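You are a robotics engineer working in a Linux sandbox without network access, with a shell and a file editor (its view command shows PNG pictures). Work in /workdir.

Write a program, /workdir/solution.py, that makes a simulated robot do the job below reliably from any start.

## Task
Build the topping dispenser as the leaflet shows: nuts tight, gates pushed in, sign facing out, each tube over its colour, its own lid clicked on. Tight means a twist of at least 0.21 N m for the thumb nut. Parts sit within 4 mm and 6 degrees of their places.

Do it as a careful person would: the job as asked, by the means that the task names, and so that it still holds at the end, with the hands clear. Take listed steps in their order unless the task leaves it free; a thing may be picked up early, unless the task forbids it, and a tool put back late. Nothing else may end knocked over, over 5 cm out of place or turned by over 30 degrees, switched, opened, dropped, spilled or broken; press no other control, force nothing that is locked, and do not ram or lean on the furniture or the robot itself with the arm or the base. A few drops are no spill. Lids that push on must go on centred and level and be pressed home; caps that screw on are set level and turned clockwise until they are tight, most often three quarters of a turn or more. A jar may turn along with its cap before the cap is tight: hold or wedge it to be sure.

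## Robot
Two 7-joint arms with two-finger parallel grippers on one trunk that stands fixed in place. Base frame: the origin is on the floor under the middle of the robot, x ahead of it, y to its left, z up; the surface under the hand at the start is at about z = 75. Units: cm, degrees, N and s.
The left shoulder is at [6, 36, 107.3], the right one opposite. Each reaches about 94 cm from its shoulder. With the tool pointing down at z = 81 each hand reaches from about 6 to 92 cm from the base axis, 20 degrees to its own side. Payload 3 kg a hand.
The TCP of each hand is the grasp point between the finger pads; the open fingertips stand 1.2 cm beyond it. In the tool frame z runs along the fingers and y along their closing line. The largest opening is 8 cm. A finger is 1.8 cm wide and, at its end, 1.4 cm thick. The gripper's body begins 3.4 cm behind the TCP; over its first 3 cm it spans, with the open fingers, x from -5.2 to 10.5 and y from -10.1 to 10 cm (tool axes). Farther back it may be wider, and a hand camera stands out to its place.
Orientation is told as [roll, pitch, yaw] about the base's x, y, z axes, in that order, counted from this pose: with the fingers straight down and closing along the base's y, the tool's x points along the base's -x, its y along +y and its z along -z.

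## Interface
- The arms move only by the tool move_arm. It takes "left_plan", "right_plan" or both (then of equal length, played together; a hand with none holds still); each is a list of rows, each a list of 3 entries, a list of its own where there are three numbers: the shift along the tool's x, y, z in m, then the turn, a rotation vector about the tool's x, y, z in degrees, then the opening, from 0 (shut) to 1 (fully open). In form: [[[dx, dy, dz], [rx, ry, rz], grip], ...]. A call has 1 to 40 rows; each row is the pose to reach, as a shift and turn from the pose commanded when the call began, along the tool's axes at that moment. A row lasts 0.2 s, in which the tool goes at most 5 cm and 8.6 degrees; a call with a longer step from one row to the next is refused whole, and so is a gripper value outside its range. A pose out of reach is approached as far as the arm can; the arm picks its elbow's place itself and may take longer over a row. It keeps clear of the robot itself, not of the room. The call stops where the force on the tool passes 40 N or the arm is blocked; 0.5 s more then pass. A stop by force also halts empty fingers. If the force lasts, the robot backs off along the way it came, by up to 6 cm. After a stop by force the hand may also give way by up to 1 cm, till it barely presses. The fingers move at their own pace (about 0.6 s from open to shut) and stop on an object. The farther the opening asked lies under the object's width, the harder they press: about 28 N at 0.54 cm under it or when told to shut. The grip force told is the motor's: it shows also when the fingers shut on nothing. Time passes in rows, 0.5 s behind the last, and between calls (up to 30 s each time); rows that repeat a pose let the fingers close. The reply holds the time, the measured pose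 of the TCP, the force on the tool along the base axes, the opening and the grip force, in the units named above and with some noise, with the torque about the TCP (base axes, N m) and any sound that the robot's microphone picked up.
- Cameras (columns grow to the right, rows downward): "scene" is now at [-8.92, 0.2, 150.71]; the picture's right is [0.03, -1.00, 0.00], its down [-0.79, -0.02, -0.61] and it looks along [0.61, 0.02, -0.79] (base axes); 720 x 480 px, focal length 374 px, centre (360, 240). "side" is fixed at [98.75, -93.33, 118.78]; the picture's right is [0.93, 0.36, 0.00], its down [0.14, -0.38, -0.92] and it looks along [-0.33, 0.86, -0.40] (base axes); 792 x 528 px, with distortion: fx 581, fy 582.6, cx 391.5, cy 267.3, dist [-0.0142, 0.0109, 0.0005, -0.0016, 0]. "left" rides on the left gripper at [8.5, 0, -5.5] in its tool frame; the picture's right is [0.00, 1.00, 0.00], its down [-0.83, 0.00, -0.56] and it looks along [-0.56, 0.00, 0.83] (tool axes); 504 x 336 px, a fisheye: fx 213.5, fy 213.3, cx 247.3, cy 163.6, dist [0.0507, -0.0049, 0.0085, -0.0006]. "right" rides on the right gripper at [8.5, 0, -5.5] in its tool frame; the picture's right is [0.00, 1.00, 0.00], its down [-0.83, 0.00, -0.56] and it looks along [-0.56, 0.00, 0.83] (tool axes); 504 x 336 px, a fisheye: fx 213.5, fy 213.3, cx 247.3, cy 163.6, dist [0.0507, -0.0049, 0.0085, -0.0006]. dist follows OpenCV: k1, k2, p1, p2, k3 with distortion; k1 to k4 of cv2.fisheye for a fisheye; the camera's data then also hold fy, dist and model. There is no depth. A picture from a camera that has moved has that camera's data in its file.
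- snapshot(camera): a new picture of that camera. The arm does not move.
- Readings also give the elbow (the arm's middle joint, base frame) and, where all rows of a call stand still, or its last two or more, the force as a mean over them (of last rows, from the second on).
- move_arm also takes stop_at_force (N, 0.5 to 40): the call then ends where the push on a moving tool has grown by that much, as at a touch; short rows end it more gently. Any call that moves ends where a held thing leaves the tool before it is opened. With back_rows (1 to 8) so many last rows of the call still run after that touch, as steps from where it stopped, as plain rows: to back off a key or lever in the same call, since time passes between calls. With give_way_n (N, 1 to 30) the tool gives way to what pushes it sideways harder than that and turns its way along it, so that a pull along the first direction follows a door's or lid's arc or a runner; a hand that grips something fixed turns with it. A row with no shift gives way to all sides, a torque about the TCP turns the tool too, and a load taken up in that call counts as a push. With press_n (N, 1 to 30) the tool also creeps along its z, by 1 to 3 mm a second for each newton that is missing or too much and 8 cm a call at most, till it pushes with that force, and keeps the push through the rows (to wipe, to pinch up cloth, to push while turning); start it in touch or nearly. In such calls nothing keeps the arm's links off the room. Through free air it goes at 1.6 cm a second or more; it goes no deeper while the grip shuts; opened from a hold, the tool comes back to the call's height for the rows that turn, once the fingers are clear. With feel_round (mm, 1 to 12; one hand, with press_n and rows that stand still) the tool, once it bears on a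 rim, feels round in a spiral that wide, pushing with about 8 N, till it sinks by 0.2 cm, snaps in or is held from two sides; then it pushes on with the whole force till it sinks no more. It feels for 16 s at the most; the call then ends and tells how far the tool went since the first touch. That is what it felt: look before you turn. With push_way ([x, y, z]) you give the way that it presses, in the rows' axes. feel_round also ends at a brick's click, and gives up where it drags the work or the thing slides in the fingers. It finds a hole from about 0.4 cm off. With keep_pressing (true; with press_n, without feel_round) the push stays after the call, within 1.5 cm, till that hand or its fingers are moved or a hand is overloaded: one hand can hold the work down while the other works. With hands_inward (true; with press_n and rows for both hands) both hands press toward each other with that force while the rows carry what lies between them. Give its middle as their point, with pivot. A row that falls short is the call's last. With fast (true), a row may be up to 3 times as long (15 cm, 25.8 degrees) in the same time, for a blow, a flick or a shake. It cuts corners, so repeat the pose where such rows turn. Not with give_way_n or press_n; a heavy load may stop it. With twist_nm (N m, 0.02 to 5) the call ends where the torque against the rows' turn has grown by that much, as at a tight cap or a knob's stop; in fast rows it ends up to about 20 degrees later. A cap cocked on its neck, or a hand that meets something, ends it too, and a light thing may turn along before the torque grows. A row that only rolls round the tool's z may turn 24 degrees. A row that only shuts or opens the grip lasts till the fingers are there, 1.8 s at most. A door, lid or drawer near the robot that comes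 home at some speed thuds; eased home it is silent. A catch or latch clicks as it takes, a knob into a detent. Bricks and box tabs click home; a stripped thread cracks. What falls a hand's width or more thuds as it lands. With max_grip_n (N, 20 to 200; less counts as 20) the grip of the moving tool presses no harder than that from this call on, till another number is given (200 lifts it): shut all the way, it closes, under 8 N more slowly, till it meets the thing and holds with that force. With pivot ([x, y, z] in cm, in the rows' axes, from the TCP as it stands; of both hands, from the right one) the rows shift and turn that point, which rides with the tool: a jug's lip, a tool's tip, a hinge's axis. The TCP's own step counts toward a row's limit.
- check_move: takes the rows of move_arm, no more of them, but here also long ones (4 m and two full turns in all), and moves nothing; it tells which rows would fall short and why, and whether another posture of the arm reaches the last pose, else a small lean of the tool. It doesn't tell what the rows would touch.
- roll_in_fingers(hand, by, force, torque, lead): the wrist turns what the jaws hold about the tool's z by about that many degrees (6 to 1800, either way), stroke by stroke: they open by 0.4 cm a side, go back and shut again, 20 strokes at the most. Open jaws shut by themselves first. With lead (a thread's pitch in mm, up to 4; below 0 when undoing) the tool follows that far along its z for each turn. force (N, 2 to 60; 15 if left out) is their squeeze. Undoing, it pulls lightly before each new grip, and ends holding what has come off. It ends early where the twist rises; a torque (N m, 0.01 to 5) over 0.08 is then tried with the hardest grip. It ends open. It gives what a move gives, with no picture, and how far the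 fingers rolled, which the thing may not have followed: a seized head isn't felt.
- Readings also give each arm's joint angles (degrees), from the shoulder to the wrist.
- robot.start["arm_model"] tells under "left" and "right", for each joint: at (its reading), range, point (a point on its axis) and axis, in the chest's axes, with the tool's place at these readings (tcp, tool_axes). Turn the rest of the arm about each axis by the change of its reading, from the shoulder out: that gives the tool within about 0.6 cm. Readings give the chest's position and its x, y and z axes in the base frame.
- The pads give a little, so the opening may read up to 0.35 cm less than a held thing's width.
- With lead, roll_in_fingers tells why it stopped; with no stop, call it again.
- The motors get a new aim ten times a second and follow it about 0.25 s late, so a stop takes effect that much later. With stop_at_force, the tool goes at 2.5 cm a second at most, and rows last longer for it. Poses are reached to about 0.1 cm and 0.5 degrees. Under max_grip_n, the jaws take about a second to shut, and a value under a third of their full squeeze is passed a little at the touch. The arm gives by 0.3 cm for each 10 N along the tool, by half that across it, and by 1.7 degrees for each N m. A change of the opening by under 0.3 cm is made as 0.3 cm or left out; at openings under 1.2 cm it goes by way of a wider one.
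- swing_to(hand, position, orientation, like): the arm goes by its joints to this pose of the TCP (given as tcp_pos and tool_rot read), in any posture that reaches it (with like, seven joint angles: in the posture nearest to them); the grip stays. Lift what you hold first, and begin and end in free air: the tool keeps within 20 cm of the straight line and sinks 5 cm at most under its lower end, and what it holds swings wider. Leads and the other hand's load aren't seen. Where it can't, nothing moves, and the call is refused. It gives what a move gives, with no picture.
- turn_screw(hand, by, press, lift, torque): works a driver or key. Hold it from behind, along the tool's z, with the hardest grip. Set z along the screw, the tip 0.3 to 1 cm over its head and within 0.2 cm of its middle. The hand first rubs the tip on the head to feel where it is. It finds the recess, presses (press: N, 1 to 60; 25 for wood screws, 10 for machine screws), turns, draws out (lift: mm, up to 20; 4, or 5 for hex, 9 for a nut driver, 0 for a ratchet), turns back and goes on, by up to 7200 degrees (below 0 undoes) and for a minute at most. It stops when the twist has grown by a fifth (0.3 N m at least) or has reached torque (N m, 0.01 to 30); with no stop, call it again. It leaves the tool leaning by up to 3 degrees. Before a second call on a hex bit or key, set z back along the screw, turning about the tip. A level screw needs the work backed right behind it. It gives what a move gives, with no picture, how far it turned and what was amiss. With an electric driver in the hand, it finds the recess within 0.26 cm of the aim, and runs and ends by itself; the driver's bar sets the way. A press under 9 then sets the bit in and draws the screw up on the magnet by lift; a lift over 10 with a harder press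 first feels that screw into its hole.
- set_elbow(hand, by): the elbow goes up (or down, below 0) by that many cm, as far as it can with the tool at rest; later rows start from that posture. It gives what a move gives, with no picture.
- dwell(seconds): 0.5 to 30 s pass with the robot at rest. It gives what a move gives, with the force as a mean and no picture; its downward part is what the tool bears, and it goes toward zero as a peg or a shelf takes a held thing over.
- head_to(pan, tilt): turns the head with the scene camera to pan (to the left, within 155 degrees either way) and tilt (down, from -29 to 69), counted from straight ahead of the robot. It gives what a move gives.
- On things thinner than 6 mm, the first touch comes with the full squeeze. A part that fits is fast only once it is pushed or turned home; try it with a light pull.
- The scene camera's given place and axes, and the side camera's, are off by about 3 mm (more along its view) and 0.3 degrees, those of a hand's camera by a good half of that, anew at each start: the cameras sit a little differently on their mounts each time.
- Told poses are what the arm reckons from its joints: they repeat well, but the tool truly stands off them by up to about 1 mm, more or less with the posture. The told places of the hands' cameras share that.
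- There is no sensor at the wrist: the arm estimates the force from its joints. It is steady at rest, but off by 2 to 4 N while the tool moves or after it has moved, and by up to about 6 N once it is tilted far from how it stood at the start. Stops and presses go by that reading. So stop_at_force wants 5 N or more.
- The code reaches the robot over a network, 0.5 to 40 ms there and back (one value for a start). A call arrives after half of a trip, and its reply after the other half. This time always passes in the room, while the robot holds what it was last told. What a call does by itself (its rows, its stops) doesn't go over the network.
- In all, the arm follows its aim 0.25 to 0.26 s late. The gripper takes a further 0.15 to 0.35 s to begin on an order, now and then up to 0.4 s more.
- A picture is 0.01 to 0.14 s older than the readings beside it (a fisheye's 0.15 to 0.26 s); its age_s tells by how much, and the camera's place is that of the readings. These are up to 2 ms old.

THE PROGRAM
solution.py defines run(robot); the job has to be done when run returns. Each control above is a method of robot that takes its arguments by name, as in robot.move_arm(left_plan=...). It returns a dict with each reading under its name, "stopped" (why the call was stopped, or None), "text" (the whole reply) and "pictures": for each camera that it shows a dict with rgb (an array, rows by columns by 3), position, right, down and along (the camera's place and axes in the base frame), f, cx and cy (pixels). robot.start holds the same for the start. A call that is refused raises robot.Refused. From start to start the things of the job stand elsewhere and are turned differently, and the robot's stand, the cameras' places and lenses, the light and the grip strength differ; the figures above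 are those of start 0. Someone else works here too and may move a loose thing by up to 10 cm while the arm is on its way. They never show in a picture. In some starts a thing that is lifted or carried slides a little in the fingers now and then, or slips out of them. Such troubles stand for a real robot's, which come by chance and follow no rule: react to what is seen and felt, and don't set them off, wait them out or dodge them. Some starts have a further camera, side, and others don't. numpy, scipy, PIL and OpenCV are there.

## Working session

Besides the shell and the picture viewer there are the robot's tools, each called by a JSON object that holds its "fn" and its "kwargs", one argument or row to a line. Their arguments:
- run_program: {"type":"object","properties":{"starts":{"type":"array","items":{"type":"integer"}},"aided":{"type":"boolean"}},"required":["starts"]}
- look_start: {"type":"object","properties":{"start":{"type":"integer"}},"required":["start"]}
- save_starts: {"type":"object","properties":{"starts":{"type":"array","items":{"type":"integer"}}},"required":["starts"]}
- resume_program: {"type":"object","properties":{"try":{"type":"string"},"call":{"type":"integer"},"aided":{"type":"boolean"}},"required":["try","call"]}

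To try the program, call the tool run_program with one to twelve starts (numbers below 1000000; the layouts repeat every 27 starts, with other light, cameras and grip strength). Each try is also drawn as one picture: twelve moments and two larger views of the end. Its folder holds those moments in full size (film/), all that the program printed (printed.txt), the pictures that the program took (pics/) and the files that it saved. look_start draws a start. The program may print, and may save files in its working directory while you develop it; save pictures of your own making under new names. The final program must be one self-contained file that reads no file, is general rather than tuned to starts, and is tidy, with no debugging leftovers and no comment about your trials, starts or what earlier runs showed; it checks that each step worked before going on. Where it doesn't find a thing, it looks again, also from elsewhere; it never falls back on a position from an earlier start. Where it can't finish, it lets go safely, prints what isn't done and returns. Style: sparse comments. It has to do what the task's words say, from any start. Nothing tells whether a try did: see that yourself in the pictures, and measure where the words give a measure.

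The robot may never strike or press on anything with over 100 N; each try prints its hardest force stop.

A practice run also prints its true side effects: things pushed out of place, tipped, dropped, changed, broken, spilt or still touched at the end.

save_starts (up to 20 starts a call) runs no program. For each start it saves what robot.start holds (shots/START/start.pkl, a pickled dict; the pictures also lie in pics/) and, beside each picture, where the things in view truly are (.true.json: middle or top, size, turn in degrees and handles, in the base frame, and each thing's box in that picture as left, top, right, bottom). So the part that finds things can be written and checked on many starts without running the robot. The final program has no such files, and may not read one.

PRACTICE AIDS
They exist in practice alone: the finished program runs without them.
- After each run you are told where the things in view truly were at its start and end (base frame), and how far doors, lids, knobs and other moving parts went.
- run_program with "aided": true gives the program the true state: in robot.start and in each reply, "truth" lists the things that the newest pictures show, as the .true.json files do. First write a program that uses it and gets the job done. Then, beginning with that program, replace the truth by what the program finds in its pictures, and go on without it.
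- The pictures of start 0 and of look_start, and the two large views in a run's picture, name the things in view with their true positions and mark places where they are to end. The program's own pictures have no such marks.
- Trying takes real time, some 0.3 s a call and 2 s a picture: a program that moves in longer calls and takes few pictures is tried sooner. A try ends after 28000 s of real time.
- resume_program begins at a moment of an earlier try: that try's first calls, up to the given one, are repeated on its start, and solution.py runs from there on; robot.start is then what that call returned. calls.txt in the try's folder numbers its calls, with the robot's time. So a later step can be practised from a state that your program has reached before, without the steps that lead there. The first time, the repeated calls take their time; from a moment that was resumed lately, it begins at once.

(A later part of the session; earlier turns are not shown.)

```bash
cd /workdir && cat src/70_handle.py
```

```text
# ---------------------------------------------------------------- handling parts

SURVEY = [(x, pitch, ys) for x, pitch in ((70, 0), (60, 15), (41, 20)) for ys in ((38, -12), (12, -38))]
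NUT_TORQUE, NUT_LEAD, NUT_STROKE = 0.3, 1.25, 270
SLOT_TRIES = ((0, 0, 0.4), (0, 0.12, 0.4), (0, -0.1, 0.4), (0.15, 0, 0.45), (-0.15, 0, 0.45), (0, 0, 0.8))  # x, z, lag
IN_HAND = (0.1, 0.03, 0, 0, 0, 0)
SUNK = (0, 0.03, 0.3, 0, 4, 0)
SLID = (0.3, 0.03, 0.3, 1, 4, 0.5)
IN_PLACE = (0.12, 0.12, 0, 0, 0, 1)
FIXED = (0.001, 0.001, 0, 0, 0, 0)
IN_SLOT = (0.2, 0.2, 0, 0, 0, 1)
ASKEW = (0.3, 0.3, 0.2, 3, 3, 3)


class Worker:
    """Looks at parts, takes them, puts them down and fits them."""

    def __init__(self, robot):
        self.rig = Rig(robot)
        self.bench = self.planner = None

    def tour(self, height=107):
        """Takes pictures of the whole table with both hands, from above everything."""
        rig, views = self.rig, {hand: [] for hand in self.rig.hands}
        for hand in rig.hands:
            if self.bench:
                rig.park(hand)
            hand.opening = FULLY_OPEN
        rig.play({hand: between(hand.pose, raised(hand.pose, 108 - hand.pose[2, 3]), 3, 7) for hand in rig.hands})
        for x, pitch, ys in SURVEY:
            goals = {hand: pointing_down((x, y, height), 0, pitch) for hand, y in zip(rig.hands, ys)}
            rig.play({hand: between(hand.pose, goal, 3.5, 7) + [goal] for hand, goal in goals.items()})
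            for hand in rig.hands:
                views[hand].append(rig.look(hand))
        return views

    def refit(self, thing, views, sigma=ON_TABLE, least=POSSIBLE):
        """Refines a thing's pose, but not its height, and tells whether it was seen where it is expected."""
        kind, parts = thing.kind, [thing]
        if kind is HOLDER:
            kind, parts = self.bench.whole(thing), [thing, *self.bench.riders(thing)]
        seen = examine(kind, thing.pose, views, self.bench.others(*parts), sigma, reach=15, starts=100)
        log("  refit", thing.kind.name, P(seen.pose), difference(thing.pose, seen.pose), seen.score)  #DEV
        if seen.score < least:
            return False
        self.bench.relocate(thing, seen.pose)
        thing.score = seen.score
        return True

    def look_round(self, hand, point):
        """Views of a point from some sides."""
        views = []
        self.rig.make_ready(hand)
        for yaw in (0, -70, 70):
            out = unit((point - hand.shoulder) * (1, 1, 0))
            heading = np.degrees(np.arctan2(out[1], out[0])) + yaw
            for back, pitch, height in itertools.product((0, 6, -8, 12, -16, 20), (0, 20), (20, 33)):
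                pose = pointing_down((*(point - back * out)[:2], TABLE_Z + height), heading, pitch)
                own = hand.balls(pose, FULLY_OPEN)
                if (hand.slack(pose) > 1 and self.rig.rooms(own, [self.bench.wall, *self.bench.things]).min() > 2
                        and self.rig.route(hand.alone, hand.pose, pose)):
                    self.rig.travel(hand, pose, FULLY_OPEN)
                    views.append(self.rig.look(hand))
                    break
        return views

    def nearer_hand(self, point):
        return self.rig.hands[int(point[1] < 0)]

    def places_to_search(self, thing, kind, views, known):
        """A thing's last place, then likely places round it, then likely places all over the table."""
        places = [thing.centre]
        yield thing.centre
        for reach in (28, 150):
            if reach > 28:
                views += sum(self.tour(110).values(), [])
            guesses = self.bench.guesses(kind, views, known, thing.centre, reach)
            fresh = (guess.centre for guess in guesses if cdist([guess.centre], places).min() > 3)
            for place in itertools.islice(fresh, 3):
                places.append(place)
                yield place

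    def find_again(self, thing):
        """Looks closely at the places where a thing may be, till it is seen for sure."""
        bench, views, visited = self.bench, [], []
        kind = bench.whole(thing)
        known = bench.others(thing, *bench.riders(thing), *self.rig.lost)
        best = Thing(kind, thing.pose, 0)
        for place in self.places_to_search(thing, kind, views, known):
            if all(np.linalg.norm(place - other) > 10 for other in visited):
                visited.append(place)
                views += self.look_round(self.nearer_hand(place), place)
                self.check_neighbours(place, views[-3:], known)
            found = bench.guesses(kind, views, known, place, kind.shape.radius + 4)[:3]
            found.append(examine(kind, thing.pose, views, known, reach=15, starts=100))
            best = max([best] + [leaning(each, views, known) for each in found], key=lambda each: each.score)
            log("  searched", kind.name, place, [(P(each.pose), round(float(each.score), 2)) for each in found + [best]])  #DEV
            if best.score > SURE:
                break
        if best.score < (SEEN if np.linalg.norm(best.pose[:3, 3] - thing.pose[:3, 3]) > 0.5 else FAINT):
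            raise Trouble(f"the {kind.name} can't be found")
        bench.relocate(thing, best.pose)
        thing.score = best.score

    def check_neighbours(self, place, views, known):
        """Takes the loose parts near a place that are no longer seen there from the known to the lost things."""
        for other in self.bench.loose:
            if other in known and np.linalg.norm(other.centre - place) < 15 and not self.refit(other, views, least=SEEN):
                known.remove(other)
                self.rig.lost.insert(0, other)

    def measure_stand(self, *hands):
        stand = self.bench.the(STAND)
        views = [view for hand in hands for view in self.look_round(hand, stand.centre)]
        if not self.refit(stand, views, least=SEEN):
            self.find_again(stand)
        for bridge in self.bench.every(BRIDGE):
            if bridge.parent:
                self.refit(bridge, views, IN_PLACE)

    def confirm(self, thing, hand):
        """Looks at a thing from where the hand is. Tells whether it is still about where it was."""
        before, view = thing.pose, self.rig.look(hand)
        for other in self.bench.loose:
            if other is not thing and np.linalg.norm(other.centre - thing.centre) < 13:
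                self.refit(other, [view], least=SURE)
        if not self.refit(thing, [view], least=np.clip(0.6 * thing.score, FAINT, SEEN)):
            self.find_again(thing)
            return False
        distance, angle = apart(before, thing.pose)
        return distance < 0.8 and (angle < 6 or not thing.kind.period)

    def take(self, thing, plan):
        """Takes a thing by the grasp that plan() gives, following it if it has been moved."""
        rig = self.rig
        for _ in range(8):
            grasp = plan()
            if grasp is None:
                raise Trouble(f"there is no way to take the {thing.kind.name}")
            hand, tool = grasp.hand, thing.pose @ grasp.take
            log(" take", thing.kind.name, P(thing.pose), hand.name, grasp.grip, "lean %.0f" % lean_of(tool), grasp.cost)  #DEV
            tips = over_table(hand.balls(tool, grasp.grip.width)) + TABLE_Z
            hover = thing.surface()[:, 2].max() + 2.2 - tips
            rig.make_ready(hand)
            above, end = raised(tool, max(hover + 5, TABLE_Z + 12 - tips)), grasp.goal @ inverse(grasp.hold)
            if not (rig.stops(hand, hand.pose, above) and rig.stops(hand, above, raised(end, 6), thing, grasp.hold)):
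                log("  no way", bool(rig.stops(hand, hand.pose, above)))  #DEV
                hand.failures.append(tool)
                continue
            rig.travel(hand, above, FULLY_OPEN)
            if self.confirm(thing, hand):
                rig.move(hand, raised(thing.pose @ grasp.take, hover), 1.5)
                if self.confirm(thing, hand):
                    break
        else:
            raise Trouble(f"the {thing.kind.name} can't be made out")
        tool = thing.pose @ grasp.take
        rig.set_jaws(hand, grasp.grip.width + grasp.grip.play)
        rig.move(hand, raised(tool, hover - 1.5))
        if rig.move(hand, tool, 0.35, stop_at_force=6) and apart(hand.pose, tool)[0] > 0.25:
            hand.failures.append(tool)
            raise Trouble(f"the fingers met something over the {thing.kind.name}")
        rig.settle_at(hand, tool)
        rig.set_jaws(hand, 0, GENTLE if thing.kind in SMALL else FIRM)
        log("  gripped", hand.gap, hand.reading("grasp_force"), hand.reading("contact_force"), difference(tool, hand.pose))  #DEV
        width = grasp.grip.width
        if not (0.3 if grasp.grip.rough else max(width - 0.5, 0.2 * width)) < hand.gap < width + 0.3:
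            rig.set_jaws(hand, max(hand.gap + 0.6, grasp.grip.width + grasp.grip.play))
            raise Trouble(f"the {thing.kind.name} wasn't gripped well")
        miss = difference(np.eye(4), inverse(hand.pose) @ tool) * (1, 0, 1, 0, 1, 0)
        hand.load, hand.hold = thing, nudged(np.eye(4), miss) @ grasp.hold
        hand.grip = replace(grasp.grip, width=min(width, hand.gap + 0.3))
        rig.move(hand, raised(tool, 2), 0.6)
        return grasp

    def check_hold(self, hand, view):
        """Measures how the load lies in the fingers."""
        options = []
        for sigma, reach, doubt in ((IN_HAND, 6, 0), (SUNK, 24, 0.1), (SLID, 24, 0.17)):
            hold, score = fit(hand.load.kind.shape, hand.hold, [view.in_tool_frame()], sigma, (), reach,
                              inverse(hand.hold)[:3, 3], 12 * reach)
            options.append((score - (doubt or min(apart(hand.hold, hold)[0] ** 2 * 4, 0.12)), hold))
        hold = max(options, key=lambda option: option[0])[1]
        log("  hold", difference(hand.hold, options[0][1])[:2], options[0][0], *([] if hold is options[0][1] else [x for s, h in options[1:] for x in ("SLID", difference(hand.hold, h), s)]), "gap", hand.gap)  #DEV
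        hand.hold = hold
        self.bench.relocate(hand.load, hand.pose @ hold)

    def release(self, hand):
        hand.load = None
        self.rig.set_jaws(hand, hand.gap + 0.2 + min(hand.grip.play, 1))
        self.rig.move(hand, raised(hand.pose, 4), 0.8)

    def put_down(self, hand, goal):
        rig, thing = self.rig, hand.load
        rig.travel(hand, raised(goal @ inverse(hand.hold), 3))
        self.check_hold(hand, rig.look(hand))
        tool = goal @ inverse(hand.hold)
        if not rig.move(hand, raised(tool, 0.4), 0.4, stop_at_force=6):
            rig.move(hand, raised(tool, -0.1), 0.15, stop_at_force=6)
        if hand.pose[2, 3] > tool[2, 3] + 0.8:
            raise Trouble(f"something is in the way under the {thing.kind.name}")
        self.release(hand)
        self.bench.relocate(thing, thing.kind.settled(goal))

    def set_aside(self, hand):
        if hand.load:
            self.put_down(hand, self.planner.parking(hand))

    def lower_load(self, hand):
        """Lets the load down on whatever is under it."""
        if hand.load:
            self.rig.move(hand, raised(hand.pose, TABLE_Z - hand.load.surface()[:, 2].min()), 0.3, stop_at_force=6)
            self.release(hand)

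    def relay(self, thing, plan):
        grasp = self.take(thing, plan)
        self.put_down(grasp.hand, grasp.goal)

    def clear_away(self, thing, reserved):
        self.make_room(thing, reserved)
        self.relay(thing, lambda: self.planner.stopover(thing, reserved=reserved))

    def make_room(self, thing, reserved=()):
        reserved = [*reserved, Thing(ELBOW_ROOM, shift(*thing.centre))]
        for other in self.planner.crowders(thing):
            self.relay(other, lambda: self.planner.stopover(other, reserved=reserved))

    def aim(self, hand, seat):
        """Brings the load to the mouth of its seat, looking at both on the way."""
        rig, parent, views = self.rig, seat.parent, []
        for height in (6, 1.5):
            rig.move(hand, seat.hover(hand, height))
            views.append(rig.look(hand))
            self.check_hold(hand, views[-1])
            if (views[-1].sees(parent.surface(100), self.bench.blockers(parent)).mean() > 0.25
                    and not self.refit(parent, views, FIXED if parent.kind is STAND else IN_PLACE, FAINT)):
                raise Trouble(f"the {parent.kind.name} isn't where it was")
        rig.move(hand, seat.pose(seat.depth + 0.8) @ inverse(hand.hold), 0.5, max_grip_n=FIRM)
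        rig.settle_at(hand, seat.pose(seat.depth + 0.4) @ inverse(hand.hold),
                      apply(hand.hold, hand.load.kind.leads), seat.way)

    def shortfall(self, hand, seat):
        return (seat.pose() - hand.load.pose)[:3, 3] @ seat.way

    def slide_in(self, hand, seat):
        """Lowers the load into its seat, feeling round where it catches and pushing where it is tight, and lets go."""
        rig, home, mouth = self.rig, max(seat.stiff + 0.2, seat.depth / 6), max(seat.depth - 0.22, 0.2)
        rig.travel(hand, seat.hover(hand))
        for _ in range(3):
            self.aim(hand, seat)
            rig.move(hand, seat.pose(-0.3) @ inverse(hand.hold), 0.15, stop_at_force=7)
            log("  short", self.shortfall(hand, seat))  #DEV
            if self.shortfall(hand, seat) > mouth:
                before = hand.pose  #DEV
                rig.play({hand: [hand.pose] * 3}, press_n=12, feel_round=3,
                         push_way=(seat.way @ hand.pose[:3, :3]).tolist())
                log("  felt", self.shortfall(hand, seat), difference(np.eye(4), inverse(before) @ hand.pose))  #DEV
            if home < self.shortfall(hand, seat) < mouth:
                rig.move(hand, seat.pose(-1) @ inverse(hand.hold), 0.15, stop_at_force=22)
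                log("  pushed", self.shortfall(hand, seat))  #DEV
            short = self.shortfall(hand, seat)
            if short < home:
                return self.release(hand)
            rig.move(hand, shift(*seat.way * (short - seat.depth - 1.5)) @ hand.pose, 0.4)
        raise Trouble(f"the {hand.load.kind.name} doesn't go home")

    @contextlib.contextmanager
    def held_down(self, hand, seat):
        """Has the other hand hold the stand down, as it would tip under a push from the front."""
        rig, helper = self.rig, self.rig.other(hand)
        rig.travel(hand, seat.hover(hand))
        rig.set_jaws(helper, BRACE_GAP)
        tool = next((tool for tool in self.planner.braces(helper, seat, hand.hold, 0.7)
                     if rig.route(helper.alone, helper.pose, raised(tool, 2))), None)
        if tool is None:
            hand.failures.append(seat.pose() @ inverse(hand.hold))
            raise Trouble("the other hand can't hold the stand")
        log("  brace", helper.name, P(inverse(self.bench.the(STAND).pose) @ tool), tool[:3, 2])  #DEV
        rig.travel(helper, raised(tool, 2))
        rig.settle_at(helper, raised(tool, 0.4))
        rig.play({helper: [raised(tool, 0.4)] * 8}, press_n=30, keep_pressing=True, push_way=(-tool[2, :3]).tolist())
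        log("  braced", difference(tool, helper.pose), helper.reading("contact_force"))  #DEV
        try:
            yield
        finally:
            rig.move(helper, raised(tool, 2.5), 0.4)

    def shove(self, hand, seat, lag):
        """Pushes the load home in short steps that each correct its line, unless it lags at the mouth."""
        commanded, mouth, start = hand.pose, seat.depth - 0.6, self.shortfall(hand, seat)
        for short in np.r_[np.arange(start - 0.5, mouth - 0.5, -0.25), spread(-0.5, min(start, mouth - 0.3), 0.5)[-2::-1]]:
            goal = seat.pose(short) @ inverse(hand.hold)
            commanded = commanded @ inverse(hand.pose) @ goal
            if self.rig.move(hand, goal, 0.13, stop_at_force=25):
                commanded = hand.pose
                break
            log("  shove", short, difference(np.eye(4), inverse(seat.pose(short)) @ hand.load.pose)[:4], hand.reading("contact_force"), self.rig.other(hand).reading("contact_force"))  #DEV
            if hand.reading("contact_force") @ seat.way < -30 or self.shortfall(hand, seat) > max(short + lag, mouth):
                break
        eased = seat.pose(max(self.shortfall(hand, seat) + 0.2, -0.2)) @ inverse(hand.hold)
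        self.rig.move(hand, hand.pose @ inverse(commanded) @ eased, 0.3)

    def push_in(self, hand, seat):
        """Pushes the load into a slot that grips it and lets go. Takes hold again while it is seen to stick out."""
        rig, thing = self.rig, hand.load
        with self.held_down(hand, seat):
            for x, z, lag in SLOT_TRIES:
                slot = replace(seat, offset=seat.offset @ shift(x, 0, z))
                self.aim(hand, slot)
                self.shove(hand, slot, lag)
                if self.shortfall(hand, slot) < seat.depth - 1.5:
                    break
                rig.move(hand, slot.pose(seat.depth + 1.5) @ inverse(hand.hold), 0.2)
            else:
                raise Trouble(f"the {thing.kind.name} has missed its slot")
            for _ in range(3):
                self.release(hand)
                short = self.sticking_out(thing, seat, [rig.look(hand)])
                if short < 0.3:
                    return
                tool = seat.pose(short) @ inverse(hand.hold)
                rig.play({hand: between(hand.pose, raised(tool, 4), 1, 5) + between(raised(tool, 4), tool, 0.5, 5)})
                rig.set_jaws(hand, 0)
                hand.load, thing.pose = thing, hand.pose @ hand.hold
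                self.shove(hand, seat, lag)
            self.release(hand)

    def sticking_out(self, thing, seat, views):
        self.refit(seat.parent, views, IN_PLACE, SURE)
        seen = max((examine(thing.kind, seat.pose(short), views, self.bench.others(thing), IN_SLOT, reach=9, starts=30)
                    for short in np.linspace(0, seat.depth, 11)), key=lambda each: each.score)
        log("  sticks out", difference(np.eye(4), inverse(seat.pose()) @ seen.pose), seen.score)  #DEV
        return (seat.pose() - seen.pose)[:3, 3] @ seat.way if seen.score > SEEN else 0

    def come_over(self, point, opening):
        """Brings the handier hand over a point, pointing down, with its last joint in the middle of its range."""
        tool = pointing_down(point)
        hand = max(self.rig.hands, key=lambda each: 10 * min(each.slack(tool), 4) + each.side * point[1]
                   - apart(each.pose, tool)[0] / 3)
        tool = tool @ turn(z=hand.side * (hand.posture(tool)[0][6] + 45))
        self.rig.make_ready(hand)
        self.rig.travel(hand, raised(tool, 3), opening)
        return hand, tool

    def roll(self, hand, tool, angle):
        """Winds the wrist back and rolls a nut by one stroke, clear of the joint's limits. Tells whether it is tight."""
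        rig, tool = self.rig, raised(tool, hand.pose[2, 3] - tool[2, 3])
        start = -hand.side * (hand.posture(hand.pose)[0][6] + 45)
        path = [tool @ turn(z=part) for part in np.linspace(start, -angle / 2, int(abs(start + angle / 2) / 8) + 2)]
        rig.play({hand: path + path[-1:]})
        rig.raise_elbow(hand, 2)
        reply = rig.call("roll_in_fingers", hand=hand.name, by=angle, force=20, lead=np.sign(angle) * NUT_LEAD,
                         torque=NUT_TORQUE if angle > 0 else 3 * NUT_TORQUE)
        log("  rolled", hand.reading("joint angles"))  #DEV
        hand.opening = hand.gap
        return "torque asked for" in (reply["stopped"] or "")

    def screw(self, nut, strokes):
        rig = self.rig
        hand, tool = self.come_over(apply(nut.pose, (0, 0, 2.65)), 4.6)
        rig.settle_at(hand, tool)
        tight = any(self.roll(hand, tool, angle) for angle in strokes)
        rig.move(hand, raised(hand.pose, 9), 1.5)
        self.measure_stand(hand)
        return tight

    def tighten(self, nut):
        """Screws a nut down. One that stops short of the bridge is undone a little first."""
        for undoing in (0, 2):
            tight = self.screw(nut, [-NUT_STROKE] * undoing + [NUT_STROKE] * 14)
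            if tight and self.touch(apply(nut.pose, (0, 0, NUT_HEIGHT)), 6) < 0.3:
                return
        raise Trouble("the thumb nut doesn't get tight on the bridge")

    def touch(self, point, force):
        """Presses down at a point with the shut fingers. Gives how far over it they stop."""
        rig = self.rig
        hand, tool = self.come_over(point + FINGERTIP * UP, 0)
        rig.settle_at(hand, raised(tool, 1.5))
        rig.move(hand, raised(tool, -2.3), 0.1, stop_at_force=force)
        height = hand.pose[2, 3] - tool[2, 3]
        rig.move(hand, raised(tool, 3), 0.5)
        log("  touched", height)  #DEV
        return height

    def click(self, lid):
        for force in (28, 37):
            height = self.touch(apply(lid.pose, (0, 0, 1.4)), force)
            log("  pressed", height, self.rig.heard)  #DEV
            if "snap" in self.rig.heard:
                break
        if height > (0.35 if "snap" in self.rig.heard else 0.15):
            raise Trouble(f"the {lid.kind.name} doesn't click on")

    def install(self, things, seat):
        """Fits the handiest of some like parts and returns it."""
        planner = self.planner

        def direct(thing):
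            return planner.grasp(planner.site(thing), planner.target(thing, seat))

        grasps = {thing: direct(thing) for thing in things}
        thing = min(things, key=lambda each: grasps[each].cost if grasps[each] else 2000 - planner.site(each).open())
        if not grasps[thing]:
            self.make_room(thing)
            for _ in range(4):
                if not direct(thing):
                    self.relay(thing, lambda: planner.stopover(thing, planner.target(thing, seat)))
        hand = self.take(thing, lambda: direct(thing)).hand
        (self.push_in if seat.gripping else self.slide_in)(hand, seat)
        thing.pose = seat.pose()
        if not self.in_place(thing, hand, seat.stiff):
            self.rig.lost.append(thing)
            raise Trouble(f"the {thing.kind.name} isn't in its place")
        thing.parent = seat.parent
        return thing

    def in_place(self, thing, hand, proud=0.0):
        """Whether a part is seen where it belongs, from where the hand is or else from round it."""
        for look in (lambda: [self.rig.look(hand)], lambda: self.look_round(hand, thing.centre)):
            seen = examine(thing.kind, raised(thing.pose, proud / 2), look(), self.bench.others(thing), ASKEW,
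                           reach=15, starts=100)
            distance, angle = apart(raised(thing.pose, proud / 2), seen.pose)
            log("  seated", difference(thing.pose, seen.pose), seen.score)  #DEV
            if seen.score > POSSIBLE and distance < 0.5 + proud / 2 and angle < 8:
                return True
        return False

    def recover(self):
        """Puts down what the hands still hold after a trouble, and looks for what has got lost or moved."""
        rig = self.rig
        for hand in rig.hands:
            if hand.load:
                self.set_aside(hand)
            elif hand.opening < FULLY_OPEN:
                rig.set_jaws(hand, hand.gap + (hand.opening == 0))
                rig.move(hand, raised(hand.pose, 4), 1)
        self.measure_stand(self.nearer_hand(self.bench.the(STAND).centre))
        while rig.lost:
            self.find_again(rig.lost[-1])
            rig.lost.pop()
```

```bash
cd /workdir && cat src/90_run.py src/45_bench.py
```

```text
# ---------------------------------------------------------------- the leaflet's steps

ATTEMPTS = 6


class Builder(Worker):
    def __init__(self, robot):
        super().__init__(robot)
        self.fitted, self.holder_home = {}, None

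    def survey(self):
        tour = self.tour()
        for hand, views in tour.items():
            align_with_fingertips(views)
            hand.mount = inverse(views[0].tool) @ views[0].pose
            hand.grey = np.median([view.grey for view in views], axis=0)
            for view in views:
                view.grey = hand.grey
        views = sum(tour.values(), [])
        bench = Bench(views)
        bench.things += bench.search(LARGE + SMALL, views, bench.things)
        self.bench = self.rig.bench = bench
        for kind in (Counter(LARGE + SMALL) - Counter(thing.kind for thing in bench.things)).elements():
            missing = Thing(kind, bench.table.pose)
            self.find_again(missing)
            bench.things.append(missing)
        holder = bench.the(HOLDER)
        bench.things.append(Thing(SIGN, holder.pose @ IN_HOLDER, parent=holder))
        for hand, own in tour.items():
            own += self.look_round(hand, bench.the(STAND).centre + (0, 10 * hand.side, 0))
        views = sum(tour.values(), [])
        for thing in bench.every(*LARGE, *SMALL):
            self.refit(thing, views)
        calibrate(list(tour.values()), bench.things)
        for hand, own in tour.items():
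            log("mount", difference(np.eye(4), inverse(hand.mount) @ inverse(own[0].tool) @ own[0].pose), len(own))  #DEV
            hand.mount = inverse(own[0].tool) @ own[0].pose
        tubes = sorted(bench.every(TUBE), key=lambda tube: pinkness(tube, views, bench.things))
        for tube, flavour in zip(tubes, ("green", "brown", "pink")):
            tube.flavour = flavour
        self.planner = Planner(self.rig)

    def draw_post(self, side, course, goal):
        """Slides the stand by a post, lifting that end a little so that it doesn't dig in."""
        rig, stand = self.rig, self.bench.the(STAND)
        for _ in range(3):
            poses = course(stand.pose, side, goal)
            if np.linalg.norm(post_of(poses[-1], side) - post_of(stand.pose, side)) < 0.7:
                return
            hand, path = self.planner.post_grip(poses, side)
            if not hand or self.planner.in_the_way(poses, 0.5):
                return
            rig.make_ready(hand)
            rig.travel(hand, raised(path[0], 9), FULLY_OPEN)
            if self.confirm(stand, hand):
                rig.set_jaws(hand, 4)
                if rig.move(hand, path[0], 0.5, stop_at_force=8) and apart(hand.pose, path[0])[0] > 0.5:
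                    raise Trouble("the fingers met something beside the post")
                rig.set_jaws(hand, 0)
                log("  draw", course.__name__, hand.name, P(stand.pose), P(poses[-1]), hand.gap)  #DEV
                if abs(hand.gap - POST_WIDTH) < 0.5:
                    rig.play({hand: [raised(tool, POST_LIFT) for tool in path[:1] * 2 + path] + path[-1:] * 2})
                    self.bench.relocate(stand, poses[-1])
                rig.set_jaws(hand, 4)
                rig.move(hand, raised(hand.pose, 6), 1)
                return self.measure_stand(hand)

    def place_stand(self):
        """Brings the stand to where both hands will reach its front, clearing its way first."""
        stand, planner = self.bench.the(STAND), self.planner
        for _ in range(5):
            if (planner.stand_slack(stand.pose) > 0.8 and planner.roomy(stand.pose, 0.5)
                    and not planner.shut_in(self.bench.the(HOLDER), stand.pose)):
                break
            side, goal, poses, blocking = planner.stand_move()
            planner.dispenser.pose = goal
            log(" stand", P(stand.pose), side, P(goal), [thing.kind.name for thing in blocking])  #DEV
            for thing in blocking:
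                self.clear_away(thing, [Thing(STAND, pose) for pose in poses[::-3]])
            self.draw_post(side, towed, goal)
            self.draw_post(-side, swung, goal)
        else:
            raise Trouble("the stand doesn't come within reach")
        planner.dispenser.pose = stand.pose
        for thing in self.bench.loose:
            if planner.shut_in(thing, stand.pose):
                self.clear_away(thing, [])

    def read_sign(self, sign, holder):
        """Measures where the sign stands and which way it faces."""
        views = self.look_round(self.nearer_hand(sign.centre), sign.centre)
        if not self.refit(holder, views):
            self.find_again(holder)
        blockers = self.bench.blockers(sign)
        labels = [colourfulness(holder.pose @ turn(z=yaw) @ IN_HOLDER, views, blockers) for yaw in (0, 180)]
        log("  labels", labels)  #DEV
        if labels[1] > labels[0]:
            self.bench.relocate(holder, holder.pose @ turn(z=180))
            self.holder_home = None if self.holder_home is None else self.holder_home @ turn(z=180)
        self.refit(sign, views, IN_PLACE, SURE)

    def clamp_sign(self, sign, stand):
        """Takes the sign between both hands, as one hand round it would not fit under the bridge."""
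        rig, wide = self.rig, self.planner.sign_team(stand.pose, 1)
        for hand in rig.hands:
            rig.park(hand)
        for hand in rig.hands:
            rig.travel(hand, raised(sign.pose @ wide[hand], 4), FULLY_OPEN)
        if not self.refit(sign, [rig.look(hand) for hand in rig.hands], FIXED):
            raise Trouble("the sign isn't where it was")
        if rig.carry(wide, between(raised(sign.pose, 4), sign.pose, 0.4, 5), stop_at_force=8):
            raise Trouble("the fingers met something beside the sign")
        slack = self.squeeze(wide, sign)
        for wider in (0.5, 0.2, 0, -0.1, -0.2):
            team = self.planner.sign_team(stand.pose, wider)
            rig.carry(team, [sign.pose] * 3)
            log("  squeeze", wider, self.squeeze(team, sign) - slack, [hand.gap for hand in team])  #DEV
            if wider <= 0 and self.squeeze(team, sign) - slack > 6:
                return team
        rig.carry(wide, [sign.pose] * 2)
        raise Trouble("the sign isn't between the fingers")

    def squeeze(self, team, sign):
        return np.mean([np.sign(offset[0, 3]) * hand.reading("contact_force") @ sign.pose[:3, 0]
                        for hand, offset in team.items()])

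    def lower_sign(self, team, sign, seat):
        """Carries the sign to a slot and tries round its mouth till it goes in."""
        rig = self.rig
        path = rig.route(team, raised(sign.pose, 2), seat.pose(3), sign)
        if path is None:
            return False
        rig.carry(team, between(sign.pose, raised(sign.pose, 2), 0.4, 5) + path)
        sign.parent = None
        for x, y in sorted(itertools.product((0, 0.12, -0.12), repeat=2), key=np.count_nonzero):
            held = sign.pose = seat.pose(1.8)
            rig.carry(team, [held] * 4)
            views = [rig.look(hand) for hand in team]
            for thing in (seat.parent, sign):
                self.refit(thing, views, IN_PLACE, SEEN)
            aim = seat.pose() @ shift(x, y) @ inverse(sign.pose) @ held
            rig.carry(team, [raised(aim, 1.6)] * 3)
            rig.carry(team, between(raised(aim, 1.6), raised(aim, 0.15), 0.12, 5), stop_at_force=7)
            short = max(hand.pose[2, 3] - (aim @ offset)[2, 3] for hand, offset in team.items())
            sign.pose = raised(aim, short)
            log("  sign", x, y, short, self.squeeze(team, sign), [hand.reading("contact_force") for hand in team])  #DEV
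            if short < 0.6 and self.sticking_out(sign, seat, [rig.look(hand) for hand in team]) < 0.9:
                sign.parent = seat.parent
                return True
        return False

    def fit_sign(self):
        rig, planner = self.rig, self.planner
        sign, holder, stand = map(self.bench.the, (SIGN, HOLDER, STAND))
        self.measure_stand(*rig.hands)
        self.read_sign(sign, holder)
        if not planner.sign_in_reach(sign, sign.pose, 0.4):
            self.holder_home = holder.pose if self.holder_home is None else self.holder_home
            self.relay(holder, lambda: planner.holder_move(holder, sign))
            self.read_sign(sign, holder)
        team = self.clamp_sign(sign, stand)
        for seat in (Seat(stand, IN_CLIPS, 1.2), Seat(holder, IN_HOLDER, 1.0)):
            if self.lower_sign(team, sign, seat):
                break
        wide = planner.sign_team(stand.pose, 1)
        for _ in range(2):
            rig.carry(wide, [sign.pose] * 2)
        rig.carry(wide, between(sign.pose, sign.pose @ shift(0, -0.5, 5), 0.7, 5))
        sign.pose = seat.pose()
        if sign.parent is not stand or not any(self.in_place(sign, hand) for hand in team):
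            raise Trouble("the sign isn't in its clips")

    def return_holder(self):
        holder, planner = self.bench.the(HOLDER), self.planner
        if self.holder_home is not None:
            self.relay(holder, lambda: planner.grasp(planner.site(holder), planner.site(holder, self.holder_home)))

    def fit(self, kind, place, parent, offset, depth, finish=None, **options):
        parent = self.bench.the(STAND) if parent is STAND else self.fitted[parent]
        seat, thing = Seat(parent, shift(*offset), depth, **options), self.fitted.get((kind, place))
        if thing and not self.in_place(thing, self.nearer_hand(thing.centre), seat.stiff):
            del self.fitted[kind, place]
            thing.parent = None
            self.find_again(thing)
        if (kind, place) not in self.fitted:
            self.rig.heard = ""
            self.fitted[kind, place] = self.install([each for each in self.bench.every(kind) if not each.parent
                                                     and each.flavour in (None, FLAVOURS[place + 1])], seat)
        if finish:
            finish(self.fitted[kind, place])

    def steps(self):
        def step(kind, *arguments, **options):
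            return kind.name, partial(self.fit, kind, *arguments, **options)

        yield "finding the parts", self.survey
        yield "stand", self.place_stand
        yield step(TRAY, 0, STAND, (0, ROW_Y, BASE_TOP), 0.4)
        for k in COLUMNS:
            yield step(CUP, k, (TRAY, 0), (k * PITCH, 0, TRAY_FLOOR), 0.5)
        yield step(BRIDGE, 0, STAND, (0, ROW_Y, POST_TOP), 2.3)
        for k in SIDES:
            yield step(NUT, k, (BRIDGE, 0), (k * POST_X, 0, 1.2), 1.12, self.tighten, stiff=1.1)
        for k in COLUMNS:
            yield step(VALVE, k, (BRIDGE, 0), (k * PITCH, 0, -1), 2.2)
        for k in COLUMNS:
            yield step(GATE, k, (VALVE, k), (0, -0.65, 2.76), 5.03, axis=(0, 1, 0), gripping=True)
        for k in COLUMNS:
            yield step(TUBE, k, (VALVE, k), (0, 0, 4.04), 1.46)
        for k, lid in zip(COLUMNS, LIDS):
            yield step(lid, 0, (TUBE, k), (0, 0, 8.4), 0.8, self.click, stiff=0.15)
        yield "sign", self.fit_sign
        yield "putting the sign's holder back", self.return_holder

    def persist(self, step):
        for hand in self.rig.hands:
            hand.failures.clear()
        for attempt in range(ATTEMPTS):
            try:
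                if attempt and self.planner:
                    self.recover()
                return step()
            except Trouble as trouble:
                log("TROUBLE", trouble)  #DEV
                if attempt == ATTEMPTS - 1:
                    raise

    def withdraw(self):
        for hand, action in itertools.product(self.rig.hands, (self.set_aside, self.lower_load, self.rig.park)):
            with contextlib.suppress(Trouble):
                action(hand)

    def build(self):
        steps = list(self.steps())
        for number, (name, step) in enumerate(steps):
            if skip(self, name): continue  #DEV
            try:
                self.persist(step)
            except Trouble as trouble:
                print(f"Stopped, because {trouble}. Not done: {', '.join(name for name, _ in steps[number:])}.")
                break
        if self.bench:
            self.withdraw()


def run(robot):
    Builder(robot).build()


LARGE = (STAND, RACK, BRIDGE, HOLDER, TRAY)
SMALL = (*LIDS, *(TUBE, GATE, CUP, VALVE) * 3, NUT, NUT)
SURE, SEEN, POSSIBLE, FAINT = 0.42, 0.3, 0.22, 0.15


class Bench:
    """What stands where on the table."""

    def __init__(self, views):
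        sweep = Sweep(views, (15, -95), (118, 95))
        self.table = Thing(TABLE, sweep.proposals(TABLE, np.eye(4), 1, yaws=(-20, 20))[0][1])
        rim = apply(self.table.pose, TABLE.shape.skin)[:, :2]
        self.area = rim.min(0) - 2, rim.max(0) + 2
        sweep = Sweep(views, *self.area)
        leaflet = max(candidates(LEAFLET, [LEAFLET_LEAN], sweep, [], self.table, 8), key=lambda thing: thing.score)
        ends = [self.table.pose @ turn(z=yaw) @ shift(y=TABLE_HALF[1]) for yaw in (0, 180)]
        self.things = [leaflet, Thing(EASEL_FOOT, leaflet.pose @ inverse(LEAFLET_LEAN))]
        self.wall = Thing(WALL, min(ends, key=lambda end: self.clutter(end, views)))

    def clutter(self, end, views):
        """How much is to be seen beyond an end of the table. A wall shows nothing."""
        x, z = np.meshgrid(spread(-38, 38, 0.5), spread(11, 20, 3))
        points = apply(end, np.dstack([x, 0 * x, z]))
        changes = []
        for view in views:
            pixels = view.project(points)
            seen = view.covers(pixels, 8) & view.unhidden(points.reshape(-1, 3), self.blockers()).reshape(x.shape)
            seen = cv2.erode(seen.astype(np.uint8), np.ones((1, 9), np.uint8)) > 0
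            changes.extend(np.abs(np.diff(view.tones(pixels).mean(2)))[seen[:, 1:]] > 0.08)
        return np.mean(changes)

    @property
    def tall(self):
        return [self.wall, self.the(LEAFLET)]

    @property
    def loose(self):
        return [thing for thing in self.every(*SMALL) if not thing.parent]

    def blockers(self, *ignored):
        return [(thing.kind.shape, thing.pose) for thing in self.others(*ignored)]

    def others(self, *ignored):
        return [thing for thing in self.things if thing not in ignored]

    def every(self, *kinds):
        return [thing for thing in self.things if thing.kind in kinds]

    def the(self, kind):
        return self.every(kind)[0]

    def riders(self, thing):
        direct = [other for other in self.things if other.parent is thing]
        return direct + [rider for other in direct for rider in self.riders(other)]

    def whole(self, thing):
        """The kind of a thing, with the shape that it has together with its riders."""
        members = [(each.kind.shape, inverse(thing.pose) @ each.pose) for each in [thing, *self.riders(thing)]]
        return replace(thing.kind, shape=Assembly(members)) if len(members) > 1 else thing.kind

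    def relocate(self, thing, pose):
        change = pose @ inverse(thing.pose)
        for rider in self.riders(thing):
            rider.pose = change @ rider.pose
        thing.pose = pose

    def drop(self, thing):
        """Lowers a thing till it meets the table or another thing."""
        skin, others = thing.surface(300), self.others(thing, *self.riders(thing))
        depths = spread(0, skin[:, 2].min() - TABLE_Z, 0.2)
        met = (depth for depth in depths if any(other.distance(skin - depth * UP).min() < -0.1 for other in others))
        self.relocate(thing, raised(thing.pose, -next(met, depths[-1])))

    def search(self, wanted, views, known, area=None):
        """Looks for the wanted kinds (with repeats) between the known things. Returns what it found."""
        area, wanted, count, known = area or self.area, list(wanted), len(known), list(known)

        def gather(kinds, sweep, tipped=False):
            return [thing for kind in dict.fromkeys(kinds) for thing in candidates(
                kind, [np.eye(4), *map(kind.resting, kind.tipped * tipped)], sweep, known, self.table,
                2 + 2 * wanted.count(kind))]

        sweep = Sweep(views, *area, [thing for thing in known if thing.kind not in (RACK, HOLDER)])
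        for kind in [kind for kind in LARGE if kind in wanted]:
            accept(gather([kind], sweep), wanted, known, POSSIBLE)
        racked = [thing for rack in known if rack.kind is RACK for thing in in_rack(set(wanted), rack, sweep, known)]
        for tipped, least in ((False, SURE), (True, POSSIBLE)):
            if wanted:
                sweep = Sweep(views, *area, known)
                accept(racked + gather(wanted, sweep, tipped), wanted, known, least)
        for thing in known[count:]:
            sunk = thing.surface()[:, 2].min() - TABLE_Z
            thing.pose = raised(thing.pose, (RACK_FLOOR if thing in racked else 0) - sunk)
        return known[count:]

    def guesses(self, kind, views, known, centre, reach):
        """Places near a point where a kind may lie, on the table or on other things, the likeliest first."""
        area = np.maximum(centre[:2] - reach, self.area[0]), np.minimum(centre[:2] + reach, self.area[1])
        rests, sweep = [np.eye(4), *map(kind.resting, kind.tipped)], Sweep(views, *area)
        found = candidates(kind, rests, Sweep(views, *area, known), known, self.table, 4)
        for thing in known:
            if thing.kind.deck and tilt_of(thing.pose) < 5 and kind.shape.radius < 8:
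                found += candidates(kind, rests, sweep, known, thing, 2)
            if thing.kind is RACK:
                found += [each for each in in_rack({kind}, thing, sweep, known) if not overlaps(each, known)]
        return sorted(found, key=lambda thing: -thing.score)

    def free_spots(self, thing, near, reserved, step):
        """Places on the table for a thing, first the roomy ones that lie near the given points."""
        marks = [spread(6 - half, half - 6, step) for half in TABLE_HALF]
        points = apply(self.table.pose, list(itertools.product(*marks, [0])))
        room = np.min([other.distance(points + 0.3 * UP) for other in [self.wall, *self.others(thing), *reserved]], 0)
        room -= min(thing.kind.shape.radius, 5)
        cost = np.maximum(6 - room, 0) ** 2 + sum(np.linalg.norm(points - point, axis=1) for point in near) / 3
        return [points[k] for k in np.argsort(cost) if room[k] > 0.5]
```

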